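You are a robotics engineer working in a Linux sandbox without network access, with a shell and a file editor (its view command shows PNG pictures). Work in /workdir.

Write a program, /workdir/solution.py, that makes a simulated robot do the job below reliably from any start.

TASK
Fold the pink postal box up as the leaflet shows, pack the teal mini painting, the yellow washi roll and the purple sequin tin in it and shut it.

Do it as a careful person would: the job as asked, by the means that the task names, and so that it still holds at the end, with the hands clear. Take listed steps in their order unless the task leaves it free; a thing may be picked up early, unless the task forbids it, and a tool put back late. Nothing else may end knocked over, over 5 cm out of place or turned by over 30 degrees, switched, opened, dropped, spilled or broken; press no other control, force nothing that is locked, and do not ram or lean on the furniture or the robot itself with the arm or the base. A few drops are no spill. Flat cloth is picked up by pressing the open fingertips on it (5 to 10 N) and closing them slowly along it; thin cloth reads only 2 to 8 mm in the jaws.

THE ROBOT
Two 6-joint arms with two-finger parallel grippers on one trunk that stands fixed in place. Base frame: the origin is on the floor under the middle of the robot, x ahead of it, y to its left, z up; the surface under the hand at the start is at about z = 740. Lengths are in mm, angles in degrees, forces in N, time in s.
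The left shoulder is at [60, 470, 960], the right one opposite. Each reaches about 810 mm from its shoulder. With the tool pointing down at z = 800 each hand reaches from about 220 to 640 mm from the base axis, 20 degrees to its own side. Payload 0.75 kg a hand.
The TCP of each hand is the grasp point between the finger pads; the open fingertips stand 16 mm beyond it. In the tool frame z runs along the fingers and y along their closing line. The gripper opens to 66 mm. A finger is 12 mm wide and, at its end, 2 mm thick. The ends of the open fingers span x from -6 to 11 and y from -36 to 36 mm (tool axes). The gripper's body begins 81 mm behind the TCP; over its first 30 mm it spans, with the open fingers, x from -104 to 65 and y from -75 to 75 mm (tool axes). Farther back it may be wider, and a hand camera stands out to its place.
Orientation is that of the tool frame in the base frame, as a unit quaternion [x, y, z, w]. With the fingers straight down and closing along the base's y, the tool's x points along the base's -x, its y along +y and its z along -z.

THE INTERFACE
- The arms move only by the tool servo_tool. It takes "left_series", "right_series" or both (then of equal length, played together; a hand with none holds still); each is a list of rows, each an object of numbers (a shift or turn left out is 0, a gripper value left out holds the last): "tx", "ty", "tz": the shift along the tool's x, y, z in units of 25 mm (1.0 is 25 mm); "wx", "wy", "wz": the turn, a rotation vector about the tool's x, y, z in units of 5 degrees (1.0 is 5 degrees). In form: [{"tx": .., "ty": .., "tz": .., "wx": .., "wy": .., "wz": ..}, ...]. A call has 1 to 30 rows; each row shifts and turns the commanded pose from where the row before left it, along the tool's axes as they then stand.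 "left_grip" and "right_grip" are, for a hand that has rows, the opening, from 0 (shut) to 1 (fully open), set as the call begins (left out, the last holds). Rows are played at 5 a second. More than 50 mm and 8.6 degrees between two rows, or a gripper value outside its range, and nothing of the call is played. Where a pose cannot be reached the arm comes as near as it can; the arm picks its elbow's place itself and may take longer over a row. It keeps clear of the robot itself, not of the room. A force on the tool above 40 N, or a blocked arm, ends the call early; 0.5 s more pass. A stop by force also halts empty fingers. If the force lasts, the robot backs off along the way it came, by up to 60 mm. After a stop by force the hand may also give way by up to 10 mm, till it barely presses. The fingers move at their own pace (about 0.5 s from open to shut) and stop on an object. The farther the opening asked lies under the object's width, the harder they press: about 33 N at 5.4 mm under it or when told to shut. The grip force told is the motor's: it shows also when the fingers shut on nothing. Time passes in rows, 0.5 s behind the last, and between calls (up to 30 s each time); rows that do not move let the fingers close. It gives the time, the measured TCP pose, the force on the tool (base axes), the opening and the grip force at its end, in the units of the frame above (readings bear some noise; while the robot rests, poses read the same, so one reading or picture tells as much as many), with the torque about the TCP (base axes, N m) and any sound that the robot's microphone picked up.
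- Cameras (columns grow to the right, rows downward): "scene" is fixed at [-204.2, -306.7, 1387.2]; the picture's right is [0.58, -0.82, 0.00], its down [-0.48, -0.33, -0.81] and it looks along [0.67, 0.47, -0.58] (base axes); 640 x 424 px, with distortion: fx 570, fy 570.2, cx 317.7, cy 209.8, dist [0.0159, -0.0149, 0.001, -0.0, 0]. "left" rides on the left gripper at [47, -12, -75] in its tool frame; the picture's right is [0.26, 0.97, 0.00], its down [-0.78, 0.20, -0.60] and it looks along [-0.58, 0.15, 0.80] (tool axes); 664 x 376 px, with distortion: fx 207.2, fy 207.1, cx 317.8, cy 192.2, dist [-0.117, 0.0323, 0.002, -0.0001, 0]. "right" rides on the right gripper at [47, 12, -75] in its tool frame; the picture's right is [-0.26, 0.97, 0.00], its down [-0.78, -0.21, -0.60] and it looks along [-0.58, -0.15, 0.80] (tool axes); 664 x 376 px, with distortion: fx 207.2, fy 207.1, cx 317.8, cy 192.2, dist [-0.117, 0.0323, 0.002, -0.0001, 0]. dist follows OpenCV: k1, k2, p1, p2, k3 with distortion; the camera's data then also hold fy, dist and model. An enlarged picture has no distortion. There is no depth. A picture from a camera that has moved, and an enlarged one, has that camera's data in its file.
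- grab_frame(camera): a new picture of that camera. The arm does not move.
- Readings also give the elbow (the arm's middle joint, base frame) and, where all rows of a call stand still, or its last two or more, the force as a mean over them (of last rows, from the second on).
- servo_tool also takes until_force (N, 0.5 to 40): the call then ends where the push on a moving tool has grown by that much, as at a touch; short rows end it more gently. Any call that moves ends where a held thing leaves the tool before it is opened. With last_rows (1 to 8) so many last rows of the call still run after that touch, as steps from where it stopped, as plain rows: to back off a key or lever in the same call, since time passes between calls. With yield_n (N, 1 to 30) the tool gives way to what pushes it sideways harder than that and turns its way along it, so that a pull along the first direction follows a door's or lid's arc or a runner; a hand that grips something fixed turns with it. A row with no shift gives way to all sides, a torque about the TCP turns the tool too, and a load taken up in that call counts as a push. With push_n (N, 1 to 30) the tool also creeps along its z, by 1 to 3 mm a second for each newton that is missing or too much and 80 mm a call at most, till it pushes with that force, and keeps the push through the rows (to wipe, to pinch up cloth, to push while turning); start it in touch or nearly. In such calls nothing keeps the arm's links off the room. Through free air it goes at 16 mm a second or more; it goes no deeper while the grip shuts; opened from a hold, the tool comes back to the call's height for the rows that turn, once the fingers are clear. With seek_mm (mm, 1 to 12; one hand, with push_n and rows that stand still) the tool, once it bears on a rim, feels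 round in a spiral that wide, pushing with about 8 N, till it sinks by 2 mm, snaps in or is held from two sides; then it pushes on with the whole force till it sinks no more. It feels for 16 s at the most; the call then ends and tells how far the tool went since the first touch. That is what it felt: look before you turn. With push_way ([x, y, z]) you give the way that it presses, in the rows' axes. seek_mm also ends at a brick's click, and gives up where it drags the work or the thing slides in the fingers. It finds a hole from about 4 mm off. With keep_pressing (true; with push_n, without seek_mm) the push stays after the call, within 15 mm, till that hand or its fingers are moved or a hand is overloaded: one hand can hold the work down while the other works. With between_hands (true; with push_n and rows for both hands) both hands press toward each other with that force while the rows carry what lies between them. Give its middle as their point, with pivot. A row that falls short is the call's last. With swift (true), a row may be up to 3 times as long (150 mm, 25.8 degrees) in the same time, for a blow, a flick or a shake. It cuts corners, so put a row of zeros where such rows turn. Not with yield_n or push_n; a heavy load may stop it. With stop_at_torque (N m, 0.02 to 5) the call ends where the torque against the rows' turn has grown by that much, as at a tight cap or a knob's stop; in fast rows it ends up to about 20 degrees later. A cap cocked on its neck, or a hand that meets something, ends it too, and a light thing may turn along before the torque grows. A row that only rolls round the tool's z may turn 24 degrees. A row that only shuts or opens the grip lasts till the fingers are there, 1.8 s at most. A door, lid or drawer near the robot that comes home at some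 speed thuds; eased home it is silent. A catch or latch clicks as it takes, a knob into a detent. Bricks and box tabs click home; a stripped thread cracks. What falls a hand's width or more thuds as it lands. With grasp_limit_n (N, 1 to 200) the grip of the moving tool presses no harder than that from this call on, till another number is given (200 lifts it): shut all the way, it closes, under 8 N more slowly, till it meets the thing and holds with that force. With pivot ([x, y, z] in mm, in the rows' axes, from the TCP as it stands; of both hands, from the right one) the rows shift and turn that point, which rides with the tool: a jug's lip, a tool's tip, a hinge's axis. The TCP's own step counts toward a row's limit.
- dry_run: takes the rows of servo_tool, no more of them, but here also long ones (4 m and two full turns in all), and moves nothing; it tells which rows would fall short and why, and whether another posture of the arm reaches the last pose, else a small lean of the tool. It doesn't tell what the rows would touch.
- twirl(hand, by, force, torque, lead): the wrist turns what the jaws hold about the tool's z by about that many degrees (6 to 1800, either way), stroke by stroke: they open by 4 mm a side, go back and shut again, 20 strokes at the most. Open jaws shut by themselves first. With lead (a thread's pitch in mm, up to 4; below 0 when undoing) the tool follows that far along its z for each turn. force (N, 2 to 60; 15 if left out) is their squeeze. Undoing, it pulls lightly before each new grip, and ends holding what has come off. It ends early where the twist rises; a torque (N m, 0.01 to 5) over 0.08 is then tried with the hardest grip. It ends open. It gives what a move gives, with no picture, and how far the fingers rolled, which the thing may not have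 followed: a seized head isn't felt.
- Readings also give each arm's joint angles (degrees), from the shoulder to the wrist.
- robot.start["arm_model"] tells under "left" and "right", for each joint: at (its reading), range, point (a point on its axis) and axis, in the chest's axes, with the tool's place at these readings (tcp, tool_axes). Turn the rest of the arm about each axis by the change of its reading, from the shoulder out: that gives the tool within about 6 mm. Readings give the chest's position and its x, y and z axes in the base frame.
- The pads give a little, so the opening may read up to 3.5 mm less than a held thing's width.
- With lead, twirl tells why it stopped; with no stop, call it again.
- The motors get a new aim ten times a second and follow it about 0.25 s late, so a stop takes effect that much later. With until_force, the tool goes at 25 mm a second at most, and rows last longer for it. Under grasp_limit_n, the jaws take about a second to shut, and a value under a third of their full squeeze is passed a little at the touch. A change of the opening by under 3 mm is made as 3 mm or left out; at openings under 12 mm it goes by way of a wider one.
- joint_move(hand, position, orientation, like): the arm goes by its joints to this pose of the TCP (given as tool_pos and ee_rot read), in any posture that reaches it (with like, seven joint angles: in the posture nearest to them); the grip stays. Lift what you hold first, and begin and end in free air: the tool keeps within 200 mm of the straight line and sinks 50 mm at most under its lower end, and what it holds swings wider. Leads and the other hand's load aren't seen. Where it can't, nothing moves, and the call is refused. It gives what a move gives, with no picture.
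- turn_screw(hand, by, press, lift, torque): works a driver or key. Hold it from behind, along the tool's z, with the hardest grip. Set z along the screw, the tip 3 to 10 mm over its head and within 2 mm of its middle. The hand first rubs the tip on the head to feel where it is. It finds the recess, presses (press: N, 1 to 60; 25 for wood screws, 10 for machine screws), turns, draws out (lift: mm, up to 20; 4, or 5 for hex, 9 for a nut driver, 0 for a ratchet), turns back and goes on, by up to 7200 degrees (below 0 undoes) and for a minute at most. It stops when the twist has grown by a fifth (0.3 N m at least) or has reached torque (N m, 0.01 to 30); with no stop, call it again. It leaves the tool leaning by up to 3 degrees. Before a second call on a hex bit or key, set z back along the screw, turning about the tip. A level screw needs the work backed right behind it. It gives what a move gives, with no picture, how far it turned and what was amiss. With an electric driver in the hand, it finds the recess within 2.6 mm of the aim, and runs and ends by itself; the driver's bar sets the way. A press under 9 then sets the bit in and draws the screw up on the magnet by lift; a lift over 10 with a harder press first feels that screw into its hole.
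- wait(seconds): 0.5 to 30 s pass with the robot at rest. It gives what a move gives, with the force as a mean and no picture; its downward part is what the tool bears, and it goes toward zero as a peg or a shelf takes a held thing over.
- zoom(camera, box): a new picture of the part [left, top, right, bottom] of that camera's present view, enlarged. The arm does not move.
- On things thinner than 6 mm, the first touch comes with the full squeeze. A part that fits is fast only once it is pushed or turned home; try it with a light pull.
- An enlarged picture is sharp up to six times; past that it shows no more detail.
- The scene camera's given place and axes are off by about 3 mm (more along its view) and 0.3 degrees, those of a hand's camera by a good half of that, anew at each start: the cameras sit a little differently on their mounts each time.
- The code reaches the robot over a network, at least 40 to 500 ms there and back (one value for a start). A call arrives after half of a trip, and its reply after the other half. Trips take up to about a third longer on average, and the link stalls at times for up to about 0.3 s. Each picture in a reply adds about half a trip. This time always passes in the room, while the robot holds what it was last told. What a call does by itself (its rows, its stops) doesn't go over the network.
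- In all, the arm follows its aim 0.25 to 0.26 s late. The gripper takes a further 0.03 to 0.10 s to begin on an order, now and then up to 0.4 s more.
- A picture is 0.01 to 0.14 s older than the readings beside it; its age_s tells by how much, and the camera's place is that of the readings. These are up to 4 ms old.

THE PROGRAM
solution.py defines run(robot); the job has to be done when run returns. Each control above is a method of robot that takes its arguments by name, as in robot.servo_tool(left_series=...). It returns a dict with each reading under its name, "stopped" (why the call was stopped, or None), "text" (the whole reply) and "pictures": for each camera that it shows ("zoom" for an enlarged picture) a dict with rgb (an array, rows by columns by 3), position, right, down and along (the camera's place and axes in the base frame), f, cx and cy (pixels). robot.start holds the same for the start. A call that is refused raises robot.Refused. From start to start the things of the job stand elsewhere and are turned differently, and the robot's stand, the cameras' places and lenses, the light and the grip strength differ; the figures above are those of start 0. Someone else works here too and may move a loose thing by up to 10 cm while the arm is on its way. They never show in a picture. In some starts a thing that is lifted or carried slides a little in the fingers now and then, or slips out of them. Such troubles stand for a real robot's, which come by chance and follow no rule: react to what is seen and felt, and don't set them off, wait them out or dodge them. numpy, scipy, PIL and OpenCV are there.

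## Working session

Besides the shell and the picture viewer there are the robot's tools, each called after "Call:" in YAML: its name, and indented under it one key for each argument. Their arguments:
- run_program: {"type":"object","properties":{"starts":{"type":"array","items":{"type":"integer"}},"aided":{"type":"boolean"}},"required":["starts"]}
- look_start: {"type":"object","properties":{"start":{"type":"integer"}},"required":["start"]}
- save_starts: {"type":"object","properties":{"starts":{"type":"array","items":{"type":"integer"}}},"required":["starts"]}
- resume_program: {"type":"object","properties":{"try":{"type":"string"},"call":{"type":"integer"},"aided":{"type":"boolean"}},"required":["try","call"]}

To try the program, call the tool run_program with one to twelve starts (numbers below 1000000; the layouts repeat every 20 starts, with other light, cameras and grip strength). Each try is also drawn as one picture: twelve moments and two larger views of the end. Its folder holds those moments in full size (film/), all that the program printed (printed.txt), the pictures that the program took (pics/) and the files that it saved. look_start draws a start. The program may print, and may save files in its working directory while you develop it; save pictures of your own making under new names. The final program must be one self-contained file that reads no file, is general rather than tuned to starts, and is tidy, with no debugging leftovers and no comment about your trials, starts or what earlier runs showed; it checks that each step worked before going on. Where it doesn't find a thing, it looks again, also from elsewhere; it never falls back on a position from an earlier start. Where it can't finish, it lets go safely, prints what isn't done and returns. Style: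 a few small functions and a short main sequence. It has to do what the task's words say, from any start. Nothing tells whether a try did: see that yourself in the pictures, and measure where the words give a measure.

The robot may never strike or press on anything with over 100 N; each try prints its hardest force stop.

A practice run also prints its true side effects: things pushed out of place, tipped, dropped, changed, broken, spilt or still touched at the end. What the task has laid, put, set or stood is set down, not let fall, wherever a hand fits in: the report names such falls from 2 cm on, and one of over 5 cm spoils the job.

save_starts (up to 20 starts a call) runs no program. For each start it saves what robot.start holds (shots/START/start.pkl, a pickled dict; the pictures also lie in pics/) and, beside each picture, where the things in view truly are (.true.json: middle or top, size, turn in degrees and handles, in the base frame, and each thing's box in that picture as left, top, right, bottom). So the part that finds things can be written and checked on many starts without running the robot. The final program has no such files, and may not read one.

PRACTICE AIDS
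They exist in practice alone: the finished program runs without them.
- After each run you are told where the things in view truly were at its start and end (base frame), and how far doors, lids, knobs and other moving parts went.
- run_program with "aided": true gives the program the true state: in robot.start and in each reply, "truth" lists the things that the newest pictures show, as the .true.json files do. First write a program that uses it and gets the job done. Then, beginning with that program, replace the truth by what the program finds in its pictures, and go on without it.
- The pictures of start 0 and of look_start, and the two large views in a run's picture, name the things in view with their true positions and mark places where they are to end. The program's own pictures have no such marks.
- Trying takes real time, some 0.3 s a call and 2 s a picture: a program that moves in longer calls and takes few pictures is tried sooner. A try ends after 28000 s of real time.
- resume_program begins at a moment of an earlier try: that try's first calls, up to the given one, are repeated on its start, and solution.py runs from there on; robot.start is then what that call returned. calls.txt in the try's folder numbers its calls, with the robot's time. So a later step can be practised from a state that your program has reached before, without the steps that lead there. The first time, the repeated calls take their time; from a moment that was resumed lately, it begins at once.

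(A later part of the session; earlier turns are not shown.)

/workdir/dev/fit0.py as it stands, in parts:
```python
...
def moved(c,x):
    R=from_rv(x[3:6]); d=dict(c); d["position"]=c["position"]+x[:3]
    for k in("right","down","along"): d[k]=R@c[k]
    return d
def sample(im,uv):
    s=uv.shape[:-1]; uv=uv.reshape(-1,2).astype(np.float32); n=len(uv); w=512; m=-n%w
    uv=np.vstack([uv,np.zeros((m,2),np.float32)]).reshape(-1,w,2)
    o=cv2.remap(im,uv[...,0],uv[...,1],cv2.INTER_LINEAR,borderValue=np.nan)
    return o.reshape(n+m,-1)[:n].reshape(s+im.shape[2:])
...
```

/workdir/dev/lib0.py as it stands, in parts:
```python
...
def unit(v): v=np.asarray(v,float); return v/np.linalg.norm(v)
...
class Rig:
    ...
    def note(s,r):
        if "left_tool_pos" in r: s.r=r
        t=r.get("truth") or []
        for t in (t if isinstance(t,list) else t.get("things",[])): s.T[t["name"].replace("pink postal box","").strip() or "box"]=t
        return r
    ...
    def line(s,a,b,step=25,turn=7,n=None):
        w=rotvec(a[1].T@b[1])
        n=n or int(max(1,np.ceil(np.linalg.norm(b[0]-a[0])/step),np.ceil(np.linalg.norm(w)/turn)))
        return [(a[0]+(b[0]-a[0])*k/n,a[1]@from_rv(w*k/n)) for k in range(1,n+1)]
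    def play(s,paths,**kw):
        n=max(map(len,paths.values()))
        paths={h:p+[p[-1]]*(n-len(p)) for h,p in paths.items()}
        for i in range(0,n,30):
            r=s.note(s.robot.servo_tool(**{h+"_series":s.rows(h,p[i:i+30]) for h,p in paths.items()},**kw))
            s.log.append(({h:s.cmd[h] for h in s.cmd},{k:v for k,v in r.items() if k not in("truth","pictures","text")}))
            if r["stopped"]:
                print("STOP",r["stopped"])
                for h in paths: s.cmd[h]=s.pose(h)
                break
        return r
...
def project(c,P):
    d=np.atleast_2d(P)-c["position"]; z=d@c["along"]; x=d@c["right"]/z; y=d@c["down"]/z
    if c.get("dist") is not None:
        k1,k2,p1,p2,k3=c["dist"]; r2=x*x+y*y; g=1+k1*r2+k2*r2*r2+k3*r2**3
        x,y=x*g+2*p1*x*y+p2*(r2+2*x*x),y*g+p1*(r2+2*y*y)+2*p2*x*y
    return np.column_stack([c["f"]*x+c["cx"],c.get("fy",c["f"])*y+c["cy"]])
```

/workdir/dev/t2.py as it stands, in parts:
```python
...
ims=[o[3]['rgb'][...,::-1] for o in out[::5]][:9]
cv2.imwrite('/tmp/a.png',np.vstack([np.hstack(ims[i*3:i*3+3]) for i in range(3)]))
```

View /workdir/runs/005_start12/film.png

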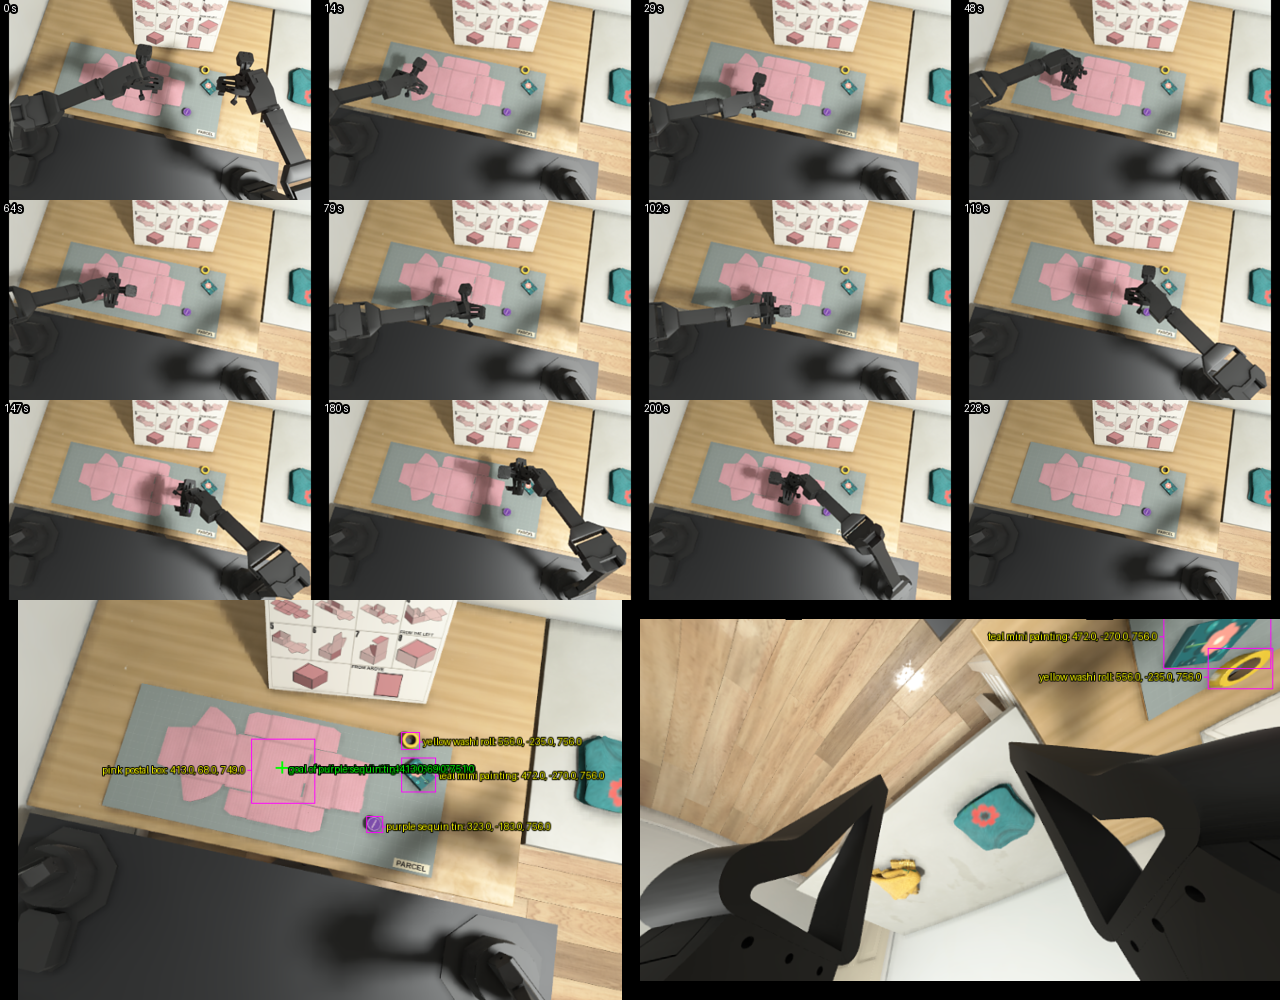

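```bash
cd /workdir/dev && cat > t6.py <<'E'
exec(open('lib0.py').read()); exec(open('kin.py').read()); exec(open('fit0.py').read())
ims=[]
for i in range(20):
    d=pickle.load(open(f'../shots/{i}/start.pkl','rb')); c=d['pictures']['scene']
    T={t['name']:t for t in json.load(open(f'../shots/{i}/pics/000_scene.true.json'))['things']}
    for cc in('left','right'): T.update({t['name']:t for t in json.load(open(f'../shots/{i}/pics/000_{cc}.true.json'))['things']})
    B=np.array(T['pink postal box']['centre']); S=2.4
    Yg,Xg=np.meshgrid(700-np.arange(480)*S,420-np.arange(260)*S)
    P=np.stack([Xg+B[0],Yg+B[1],740+0*Xg],-1)
    im=sample(c['rgb'],project(c,P.reshape(-1,3)).reshape(Xg.shape+(2,)))[...,::-1].copy()
    for x in(200,300): cv2.line(im,(0,int((420-x)/S)),(480,int((420-x)/S)),(255,0,0))
    for y in(0,600): cv2.line(im,(int((700-y)/S),0),(int((700-y)/S),260),(255,0,0))
    cv2.putText(im,str(i),(5,20),0,.7,(0,0,255),2); ims.append(im)
cv2.imwrite('/tmp/a.png',np.vstack([np.hstack(ims[r*4:r*4+4]) for r in range(5)]))
# platform front edge from two points in several views
obs={0:[(60,207),(460,420)],12:[(150,274),(500,338)],8:[(205,40),(208,240)],9:[(255,400),(540,70)],11:[(60,203),(460,408)],19:[(80,224),(400,421)]}
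A=[];b=[]
for i,uv in obs.items():
    c=pickle.load(open(f'../shots/{i}/start.pkl','rb'))['pictures']['scene']
    for u,v in uv:
        r=c['along']+c['right']*(u-c['cx'])/c['f']+c['down']*(v-c['cy'])/c['f']; n=unit([r[2],-r[0]]); A.append(n); b.append(n@c['position'][[0,2]])
x=np.linalg.lstsq(np.array(A),np.array(b),rcond=None)[0]; print(x,np.array(A)@x-b)
E
python3 t6.py
```

```text
[165.4 848.3] [  8.5  14.2 -35.1 -14.1  22.6  41.9 -15.7 -11.8 -21.4  -3.4   5.5  14.5]
```

View /tmp/a.png

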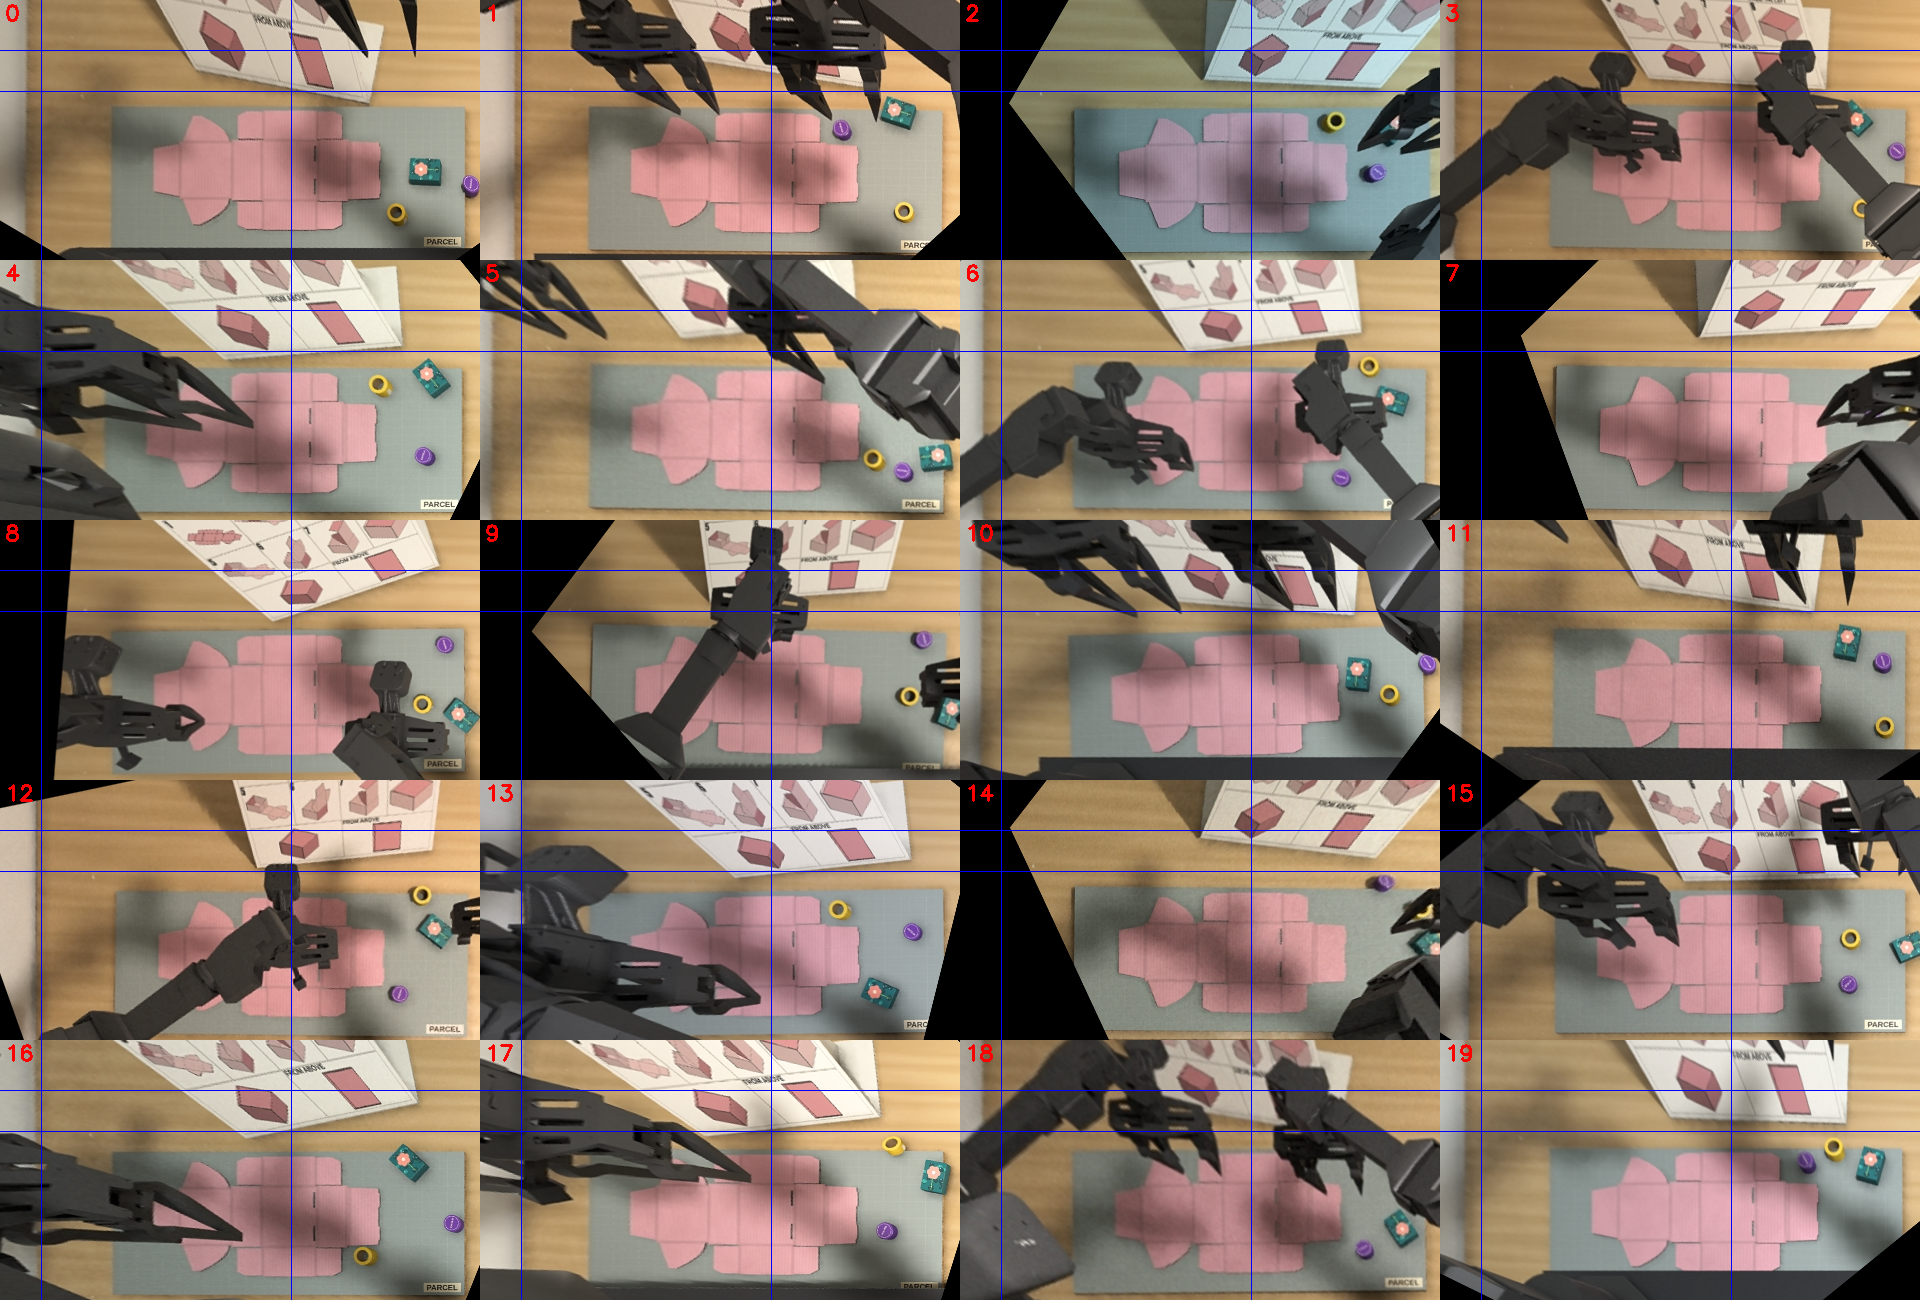

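```bash
cd /workdir/dev && cat > a_math.py <<'E'
"""Folds the pink postal box, packs the three things in it and shuts it."""
import cv2
import numpy as np
from scipy.optimize import least_squares
from scipy.spatial.transform import Rotation

X, Y, Z = np.eye(3)


class Failed(Exception):
    """A step could not be done."""


# ---------------------------------------------------------------- geometry

def V(*values):
    return np.array(values, float)


def unit(v):
    return np.asarray(v, float) / np.linalg.norm(v)


def cos(deg):
    return np.cos(np.radians(deg))


def sin(deg):
    return np.sin(np.radians(deg))


def Rx(a):
    return np.array([[1, 0, 0], [0, cos(a), -sin(a)], [0, sin(a), cos(a)]])


def Ry(a):
    return np.array([[cos(a), 0, sin(a)], [0, 1, 0], [-sin(a), 0, cos(a)]])


def Rz(a):
    return np.array([[cos(a), -sin(a), 0], [sin(a), cos(a), 0], [0, 0, 1]])


def turn(vector):
    """The rotation matrix of a rotation vector in degrees."""
    return cv2.Rodrigues(np.radians(np.asarray(vector, float)))[0]


def turn_of(R):
    return np.degrees(Rotation.from_matrix(R).as_rotvec())


def between(a, b, step, swing):
    """Poses from a (left out) to b, at most step mm and swing degrees apart."""
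    w = turn_of(a[1].T @ b[1])
    n = int(max(1, np.ceil(np.linalg.norm(b[0] - a[0]) / step), np.ceil(np.linalg.norm(w) / swing)))
    return [(a[0] + (b[0] - a[0]) * k / n, a[1] @ turn(w * k / n)) for k in range(1, n + 1)]


DOWN = np.diag([-1.0, 1.0, -1.0])

# -------------------------------------------------------------- kinematics

SHOULDER = {"left": V(60, 470, 960), "right": V(60, -470, 960)}
UPPER_ARM, FOREARM, HAND, TIP = V(60, 0, 300), 300.0, 199.7, 16.0
JOINT_LOW, JOINT_HIGH = V(-175, -104, 2, -175, -105, -175), V(175, 70, 178, 175, 126, 175)


def links(hand, q):
    """Elbow, wrist, TCP and tool axes at the joint angles q."""
    upper = Rz(q[0]) @ Ry(q[1])
    fore = upper @ Ry(q[2])
    R = fore @ Rz(q[3]) @ Ry(q[4]) @ Rz(q[5])
    elbow = SHOULDER[hand] + upper @ UPPER_ARM
    wrist = elbow + FOREARM * fore[:, 2]
    return elbow, wrist, wrist + HAND * R[:, 2], R


def forward(hand, q):
    return links(hand, q)[2:]


def inverse(hand, p, R, like=None):
    """Joint angles (elbow up) for a TCP pose; out of reach, those of the stretched arm."""
    d = p - HAND * R[:, 2] - SHOULDER[hand]
    upper, bend = np.linalg.norm(UPPER_ARM), np.degrees(np.arctan2(UPPER_ARM[0], UPPER_ARM[2]))
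    span = min(np.linalg.norm(d), upper + FOREARM - 0.01)
    base = np.degrees(np.arctan2(d[1], d[0]))
    elbow = np.degrees(np.arccos((span ** 2 - upper ** 2 - FOREARM ** 2) / (2 * upper * FOREARM)))
    lift = np.degrees(np.arccos(unit(d)[2]) - np.arccos((span ** 2 + upper ** 2 - FOREARM ** 2) / (2 * span * upper)))
    M = (Rz(base) @ Ry(lift + elbow)).T @ R
    roll, pitch, spin = np.degrees([np.arctan2(M[1, 2], M[0, 2]), np.arccos(np.clip(M[2, 2], -1, 1)),
                                    np.arctan2(M[2, 1], -M[2, 0])])
    q = V(base, lift - bend, elbow + bend, roll, pitch, spin)
    if like is None:
        return q
    flipped = V(*q[:3], roll % 360 - 180, -pitch, spin % 360 - 180)
    return min(q, flipped, key=lambda c: np.abs(c - like).sum())


def weight_on(hand, q):
    """Rough torque (N m) of the arm's own weight at each joint."""
    elbow, wrist, _, R = links(hand, q)
    out = V(cos(q[0]), sin(q[0]), 0)
    tool = 0.9 * 9.81e-3 * (R @ V(-8, 0, 85))
    fore = (Rz(q[0]) @ Ry(q[1] + q[2]))
    at_elbow = (tool + 1.3 * 9.81e-3 * (wrist - elbow)) @ out
    at_shoulder = at_elbow + 2.1 * 9.81e-3 * (elbow - SHOULDER[hand]) @ out
    moment = V(-tool[1], tool[0], 0)
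    return V(0, at_shoulder, at_elbow, moment @ fore[:, 2], moment @ (fore @ Rz(q[3]))[:, 1], 0)
E
cat > b_arm.py <<'E'


# -------------------------------------------------------------------- arms

# Errors of the readings: joint zeros, joint scales, sag under weight, base shift, base tilt, camera mount.
ERROR_MEAN = np.r_[np.zeros(6), -0.4, -0.6, -0.45, 0, 0, 0, 0, 0, -0.18, -0.2, -0.1, 0, np.zeros(11)]
ERROR_SPREAD = np.r_[2, 2, 2, 4, 4, 4, [0.3] * 6, 0.01, 0.05, 0.08, 0.2, 0.2, 0.01, 10, 10, 5, 0.2, 0.2,
                     [1.5] * 3, [0.2] * 3]
MID_POSTURE = {"left": V(-40, 25, 100, 0, 55, -40), "right": V(55, 40, 75, 0, 55, 55)}
FRICTION = V(0.15, 1.1, 0.55, 0.25, 0.25, 0.25)


class Arm:
    """One arm: maps readings to true poses, and true poses to commands that make up for joint friction."""

    def __init__(self, name):
        self.name = name
        self.error = ERROR_MEAN.copy()
        self.q = None
        self.command = None
        self.lean = np.zeros(6)
        self.lags = []
        self.lag_fit = np.column_stack([np.zeros(6), np.zeros(6), FRICTION, np.zeros(6)])
        self.mid_weight = weight_on(name, MID_POSTURE[name])

    def read(self, reply):
        self.read_pose = (V(*reply[self.name + "_tool_pos"]),
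                          Rotation.from_quat(reply[self.name + "_ee_rot"]).as_matrix())
        like = np.delete(V(*reply[self.name + "_joint angles"]), 2)
        if self.name == "left":
            like *= V(-1, 1, 1, -1, 1, -1)
        self.q = inverse(self.name, *self.read_pose, like)
        self.width = reply[self.name + "_width"]
        self.force = V(*reply[self.name + "_contact_force"])

    def joint_error(self, q, error):
        return (error[:6] + error[6:12] * (q - MID_POSTURE[self.name]) / 100
                + error[12:18] * (weight_on(self.name, q) - self.mid_weight))

    def true_pose(self, q=None, error=None):
        """The fingertips' true place and the tool's true axes at the readings q."""
        q = self.q if q is None else q
        error = self.error if error is None else error
        p, R = forward(self.name, q + self.joint_error(q, error))
        tilt, shoulder = turn([*error[21:23], 0]), SHOULDER[self.name]
        return shoulder + error[18:21] + tilt @ (p + TIP * R[:, 2] - shoulder), tilt @ R

    def joints_for(self, pose, like=None):
        """The readings at which the fingertips truly have this pose."""
        tilt, shoulder = turn([*self.error[21:23], 0]), SHOULDER[self.name]
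        R = tilt.T @ pose[1]
        q = inverse(self.name, shoulder + tilt.T @ (pose[0] - shoulder - self.error[18:21]) - TIP * R[:, 2], R, like)
        return q - self.joint_error(q - self.joint_error(q, self.error), self.error)

    def lag_terms(self, q, lean):
        load = weight_on(self.name, q) - self.mid_weight
        return np.column_stack([np.ones(6), load, lean, lean * load * V(0, 1, 1, 0, 0, 0)])

    def lag(self, q, lean):
        """By how much each joint trails its command when it was last driven the way of lean."""
        return np.sum(self.lag_fit * self.lag_terms(q, lean), axis=1)

    def learn_lag(self, before):
        """Refits the lag after a move through free air, trusting recent moves most."""
        lag = inverse(self.name, *self.command, self.q) - self.q
        slid = (np.abs(self.lean) > 0.99) & (np.abs(self.q - before) > 0.08)
        self.lags = self.lags[-60:] + [(self.lag_terms(self.q, self.lean), lag, slid, self.q)]
        terms, lags, used, places = (np.array(column) for column in zip(*self.lags))
        weights = used / (0.08 + 0.004 * np.abs(places - self.q).max(axis=1))[:, None]
        for j in range(6):
            prior = 1 / V(0.5, 0.15, 0.3 * FRICTION[j] + 0.05, 0.05)
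            A = np.vstack([terms[:, j] * weights[:, j, None], np.diag(prior)])
            b = np.r_[lags[:, j] * weights[:, j], prior * V(0, 0, FRICTION[j], 0)]
            self.lag_fit[j] = np.linalg.lstsq(A, b, rcond=None)[0]

    def rows(self, poses):
        """Servo rows that take the fingertips through these true poses."""
        rows, at = [], self.q
        for pose in poses:
            q = self.joints_for(pose, at)
            drive = np.abs(q - at) > 0.04
            self.lean = np.where(drive, np.sign(q - at), self.lean)
            at = np.where(drive, q, at)
            aim = forward(self.name, q + self.lag(q, self.lean))
            for p, R in between(self.command, aim, 48, 8.4):
                shift, spin = self.command[1].T @ (p - self.command[0]), turn_of(self.command[1].T @ R)
                rows.append(dict(zip(("tx", "ty", "tz", "wx", "wy", "wz"), map(float, [*shift / 25, *spin / 5]))))
                self.command = p, R
        return rows
E
cat > c_rig.py <<'E'


class Rig:
    """The robot, moved in true poses."""

    def __init__(self, robot):
        self.robot = robot
        self.arms = {name: Arm(name) for name in SHOULDER}
        self.note(robot.start)

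    def note(self, reply):
        self.reply = reply
        for arm in self.arms.values():
            arm.read(reply)
        return reply

    def pose(self, hand):
        return self.arms[hand].true_pose()

    def swing(self, hand, pose):
        """A move by the joints through free air, after which the commanded pose is known exactly."""
        arm = self.arms[hand]
        p, R = forward(hand, arm.joints_for(pose))
        self.note(self.robot.joint_move(hand=hand, position=list(map(float, p)),
                                        orientation=list(map(float, Rotation.from_matrix(R).as_quat()))))
        arm.command = p, R

    def play(self, paths, free=True, **options):
        """Runs the hands through their lists of poses together."""
        before = {hand: self.arms[hand].q for hand in paths}
        rows = {hand: self.arms[hand].rows(poses) for hand, poses in paths.items()}
        count = max(map(len, rows.values()))
        for first in range(0, count, 30):
            series = {hand + "_series": (r + [{}] * (count - len(r)))[first:first + 30] for hand, r in rows.items()}
            self.note(self.robot.servo_tool(**series, **options))
            if self.reply["stopped"]:
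                for hand in paths:
                    self.arms[hand].command = self.arms[hand].read_pose
                raise Failed(self.reply["stopped"])
        if free:
            for hand in paths:
                self.arms[hand].learn_lag(before[hand])

    def move(self, hand, *poses, step=20, swing=6, **options):
        """Straight lines through the poses."""
        path = [self.pose(hand)]
        for pose in poses:
            path += between(path[-1], pose, step, swing)
        self.play({hand: path[1:]}, **options)

    def settle(self, hand, pose, within=0.8):
        """Repeats a pose till the fingertips are there."""
        for _ in range(4):
            if np.linalg.norm(self.pose(hand)[0] - pose[0]) < within:
                break
            self.move(hand, pose)

    def grip(self, hand, width, **options):
        self.note(self.robot.servo_tool(**{hand + "_series": [{}] * 2, hand + "_grip": min(1.0, width / 66)}, **options))

    def picture(self, camera):
        return self.robot.grab_frame(camera=camera)["pictures"][camera]

    def zoom(self, camera, box):
        return self.robot.zoom(camera=camera, box=[int(b) for b in box])["pictures"]["zoom"]
E
cat > dbg.py <<'E'


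import pickle, json, os, time
np.set_printoptions(precision=1, suppress=True, linewidth=200)
class Spy:
    """Development wrapper: counts calls, keeps the truth."""
    def __init__(s, robot, n=0, T=None):
        s.r = robot; s.n = n; s.T = T or {}; s.start = robot.start; s.Refused = robot.Refused; s.see(robot.start); s.fresh=set()
    def see(s, r):
        t = r.get("truth") or []
        s.fresh=set()
        for t in (t if isinstance(t, list) else t.get("things", [])):
            k=t["name"].replace("pink postal box", "").strip() or "box"; s.T[k] = t; s.fresh.add(k)
    def __getattr__(s, name):
        def call(**kw):
            s.n += 1
            r = getattr(s.r, name)(**kw); s.see(r)
            for l in r["text"].split("\n"):
                if any(w in l.lower() for w in ("sound", "heard", "short", "click", "microphone")): print("   [%d] %s" % (s.n, l[:200]))
            return r
        return call
def true_box(T):
    b = np.array(T["box"]["centre"]); b[2] = 751
    for a, c in (("lid flap", "inner wall"), ("lid", "inner wall"), ("back wall", "inner wall")):
        if a in T and c in T:
            d = np.array(T[a]["pivot"]) - T[c]["pivot"]; return b, -np.degrees(np.arctan2(d[0], d[1]))
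    return b, T["box"]["yaw"]
E
cat > e3.py <<'E'
def run(robot):
    spy=Spy(robot); g=Rig(spy); rng=np.random.default_rng(1)
    B=np.array(spy.T["box"]["centre"]); log=[]
    g.swing("left",(V(300,400,1000),DOWN)); g.swing("right",(V(300,-300,1000),DOWN))
    for h in("left","right"):
        a=g.arms[h]; c=B+V(-30,40 if h=="left" else -150,110)
        for i in range(14):
            R=turn([*rng.uniform(-15,15,2),0])@(Rx(-20) if h=="left" else Rx(30))@Rz(rng.uniform(-40,40))@DOWN
            p=c+rng.uniform(-1,1,3)*V(70,70,30)
            g.move(h,(p,R)); e=[g.pose(h)[0]-p]; log.append((h,a.command,a.q,a.lean))
            g.move(h,(p,R)); e.append(g.pose(h)[0]-p); log.append((h,a.command,a.q,a.lean))
            for s in(15,4):
                p=p+unit(rng.normal(size=3))*s; g.move(h,(p,R),step=5); e.append(g.pose(h)[0]-p); log.append((h,a.command,a.q,a.lean))
            print(h,*e)
        print(np.array2string(a.lag_fit.T,precision=2))
        g.move(h,(V(300,400 if h=="left" else -300,1000),DOWN))
    pickle.dump(log,open("out.pkl","wb"))
E
cat a_math.py b_arm.py c_rig.py dbg.py e3.py > ../solution.py
```

```text
(no output)
```

Call:
run_program:
  starts: [12]
  aided: true

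```text
start 12: the program ran to its end; ended at 183 s after 116 calls; force stops 0; side effects: none; picture: runs/006_start12/film.png
truly, at the start (base frame, mm): pink postal box middle [413.0, 68.0, 749.0], turned -1.0 degrees; teal mini painting middle [472.0, -270.0, 756.0], turned -38.0 degrees; pink postal box inside top [413.0, 69.0, 751.0], turned -1.0 degrees; yellow washi roll middle [556.0, -235.0, 756.0], turned -40.0 degrees; purple sequin tin middle [323.0, -183.0, 756.0], turned -18.0 degrees; pink postal box left front ear middle [305.0, -24.0, 749.0], turned to -0.0 degrees (shut 90.0, open 0.0); pink postal box left side middle [306.0, 69.0, 749.0], turned to -0.0 degrees (shut 90.0, open 0.0); pink postal box front wall middle [412.0, -34.0, 749.0], turned to -0.0 degrees (shut 90.0, open 0.0); parcel project board middle [398.0, 75.0, 744.0], turned -91.0 degrees; pink postal box wall top middle [411.0, -72.0, 749.0], turned to 0.0 degrees (shut 90.0, open 0.0); pink postal box left back ear middle [307.0, 162.0, 749.0], turned to 0.0 degrees (shut 90.0, open 0.0); pink postal box inner wall middle [411.0, -110.0, 749.0], turned to 0.0 degrees (shut 90.0, open 0.0); pink postal box back wall middle [414.0, 170.0, 749.0], turned to -0.0 degrees (shut 90.0, open 0.0); pink postal box right front ear middle [518.0, -26.0, 749.0], turned to -0.0 degrees (shut 90.0, open 0.0); pink postal box right side middle [520.0, 67.0, 749.0], turned to -0.0 degrees (shut 90.0, open 0.0); pink postal box right back ear middle [520.0, 159.0, 749.0], turned to 0.0 degrees (shut 90.0, open 0.0)
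truly, at the end (base frame, mm): pink postal box middle [413.0, 68.0, 749.0], turned -1.0 degrees; teal mini painting middle [472.0, -270.0, 756.0], turned -38.0 degrees; pink postal box inside top [413.0, 69.0, 751.0], turned -1.0 degrees; yellow washi roll middle [556.0, -235.0, 756.0], turned -40.0 degrees; purple sequin tin middle [323.0, -183.0, 756.0], turned -18.0 degrees; pink postal box lid flap middle [416.0, 357.0, 749.0], turned to -0.0 degrees (shut 90.0, open 0.0); pink postal box left lid wing middle [323.0, 270.0, 749.0], turned to 0.0 degrees (shut 90.0, open 0.0); pink postal box lid middle [415.0, 266.0, 749.0], turned to -0.0 degrees (shut 90.0, open 0.0); pink postal box inner wall middle [411.0, -110.0, 749.0], turned to 0.0 degrees (shut 90.0, open 0.0); pink postal box left back ear middle [307.0, 162.0, 749.0], turned to 0.0 degrees (shut 90.0, open 0.0); pink postal box right lid wing middle [507.0, 268.0, 749.0], turned to 0.0 degrees (shut 90.0, open 0.0); pink postal box wall top middle [411.0, -72.0, 749.0], turned to 0.0 degrees (shut 90.0, open 0.0); pink postal box back wall middle [414.0, 170.0, 749.0], turned to -0.0 degrees (shut 90.0, open 0.0); pink postal box left front ear middle [305.0, -24.0, 749.0], turned to -0.0 degrees (shut 90.0, open 0.0); pink postal box front wall middle [412.0, -34.0, 749.0], turned to -0.0 degrees (shut 90.0, open 0.0); pink postal box right back ear middle [520.0, 159.0, 749.0], turned to 0.0 degrees (shut 90.0, open 0.0)
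truly, parts that move: pink postal box left front ear turns from 90 (shut) to 0 (open) degrees: -0 at the start, -0 to -0 on the way, -0 at the end; pink postal box left side turns from 90 (shut) to 0 (open) degrees: -0 at the start, -0 to -0 on the way, -0 at the end; pink postal box front wall turns from 90 (shut) to 0 (open) degrees: -0 at the start, -0 to -0 on the way, -0 at the end; pink postal box wall top turns from 90 (shut) to 0 (open) degrees: 0 at the start, 0 to 0 on the way, 0 at the end; pink postal box left back ear turns from 90 (shut) to 0 (open) degrees: 0 at the start, 0 to 0 on the way, 0 at the end; pink postal box inner wall turns from 90 (shut) to 0 (open) degrees: 0 at the start, 0 to 0 on the way, 0 at the end; pink postal box back wall turns from 90 (shut) to 0 (open) degrees: -0 at the start, -0 to -0 on the way, -0 at the end; pink postal box right front ear turns from 90 (shut) to 0 (open) degrees: -0 at the start, -0 to -0 on the way, -0 at the end
left [ -3.5   3.7 -12.7] [-0.2 -0.2 -8.2] [ -3.8   1.8 -12.9] [ 0.7 -1.4  3.2]
left [ 1.3 -0.1  0.3] [-0.6  0.   0.1] [-0.9 -1.2  0.3] [-1.4 -0.5 -0.3]
left [-1.7  1.2 -4.2] [ 1.7 -0.7  0.6] [-0.6  0.2 -1.5] [-0.1  1.6 -0.4]
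left [1.1 0.2 1.1] [-1.7  1.8 -5.6] [-0.4  0.1 -1.2] [ 0.7 -0.7  1.4]
left [-2.   1.8 -2.8] [ 1.1 -0.2 -1.4] [-0.6  1.1 -2.3] [-0.1 -0.1 -0.8]
left [0.4 1.  1.9] [-1.1  1.7 -3. ] [-2.4  1.  -0.8] [-1.4  0.5 -1.1]
left [ 2.4 -0.8  1.2] [-2.3  1.7  0.3] [-0.4 -0.1  0.5] [-0.8 -0.6 -0.8]
left [-0.6 -1.5  0.4] [-0.6  2.2 -2.1] [ 0.5 -0.2  1.4] [1.6 0.5 1.1]
left [ 0.2 -0.6 -0.4] [-0.3  0.6 -2.2] [-0.5  1.7 -1.2] [ 0.4 -1.4  1.2]
left [ 0.9 -1.6  0.1] [-0.8  0.2 -0.6] [ 0.1 -0.4  1.3] [1.1 1.3 0.7]
left [-0.3  0.4 -1.4] [ 0.2  0.8 -1.7] [1.6 0.6 1.1] [-0.6 -0.5 -1.7]
left [ 0.7 -1.5  1.1] [1.8 0.5 0.7] [ 0.9 -0.2 -0.9] [-0.4 -0.2 -1.2]
left [ 0.3 -0.2 -1.1] [-0.7  0.1 -3.3] [-1.3 -1.1  0.1] [-0.9 -0.2  0.2]
left [-0.9 -0.7 -2.6] [ 0.8  0.3 -1.2] [ 0.3 -0.7  1.7] [-0.5 -0.7 -0.4]
[[ 0.06 -1.31 -0.39 -0.12 -0.03  0.11]
 [ 0.   -0.11  0.13 -0.17 -0.15  0.  ]
 [ 0.18  1.05  0.6   0.17  0.34  0.1 ]
 [ 0.    0.09  0.02  0.    0.    0.  ]]
right [ -3.8  -4.3 -11.7] [-1.6 -0.1 -5.8] [-0.9  0.4 -0.5] [-1.6 -0.2 -0.4]
right [ 2.   0.  -5.3] [-1.7 -2.2 -9. ] [-0.4  0.1 -0. ] [-0.3  0.1  1.1]
right [-1.8 -0.4  1.3] [-0.1 -0.7 -0.7] [-0.6  0.7 -1.4] [-1.5 -0.5  0.5]
right [ 1.2  0.4 -1.6] [-0.2 -0.3 -0.1] [-2.3 -0.7 -0.1] [-1.6 -0.7 -2.3]
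right [-0.1  0.7 -1. ] [2.3 1.9 2.2] [ 0.4 -0.2 -1.8] [ 0.5 -1.8 -0.4]
right [ 0.9 -1.5 -1.2] [ 1.5  0.4 -0.3] [0.1 0.  0.1] [-0.1 -0.3 -0.8]
right [-2.   2.5 -0.8] [-2.   1.2 -0.6] [ 1.6  0.3 -1.2] [2.6 0.2 0.4]
right [ 1.4  0.2 -0.6] [-0.1  0.  -0.2] [1.  0.4 1.4] [1.3 1.  0.7]
right [-0.3  0.5 -1.4] [ 0.2 -0.7 -0.1] [-0.6 -0.7 -1.2] [1.7 0.4 0.8]
right [ 0.4 -1.3 -0. ] [1.  0.5 0.2] [-0.1 -0.7 -0.3] [-0.1  1.2 -1.6]
right [0.9 1.6 2.8] [0.6 1.4 2.6] [-0.2 -2.3 -1.7] [ 2.8 -1.5 -0.2]
right [0.3 1.5 1.5] [0.1 0.7 1.4] [-0.1 -1.7  0.9] [-0.5 -1.9  0. ]
right [4.7 1.5 1.2] [ 0.7 -0.5  0.3] [-1.5  0.2 -2. ] [-0.4 -0.3 -0.4]
right [ 1.2 -0.1 -0.1] [0.2 0.7 0.1] [0.1 0.9 1. ] [-0.1 -0.5 -0.4]
[[ 0.02 -1.76 -0.06  0.12 -0.15 -0.16]
 [ 0.   -0.21  0.23 -0.01 -0.23  0.  ]
 [ 0.18  1.27  0.5   0.16  0.14  0.21]
 [ 0.    0.03  0.02  0.    0.    0.  ]]
```

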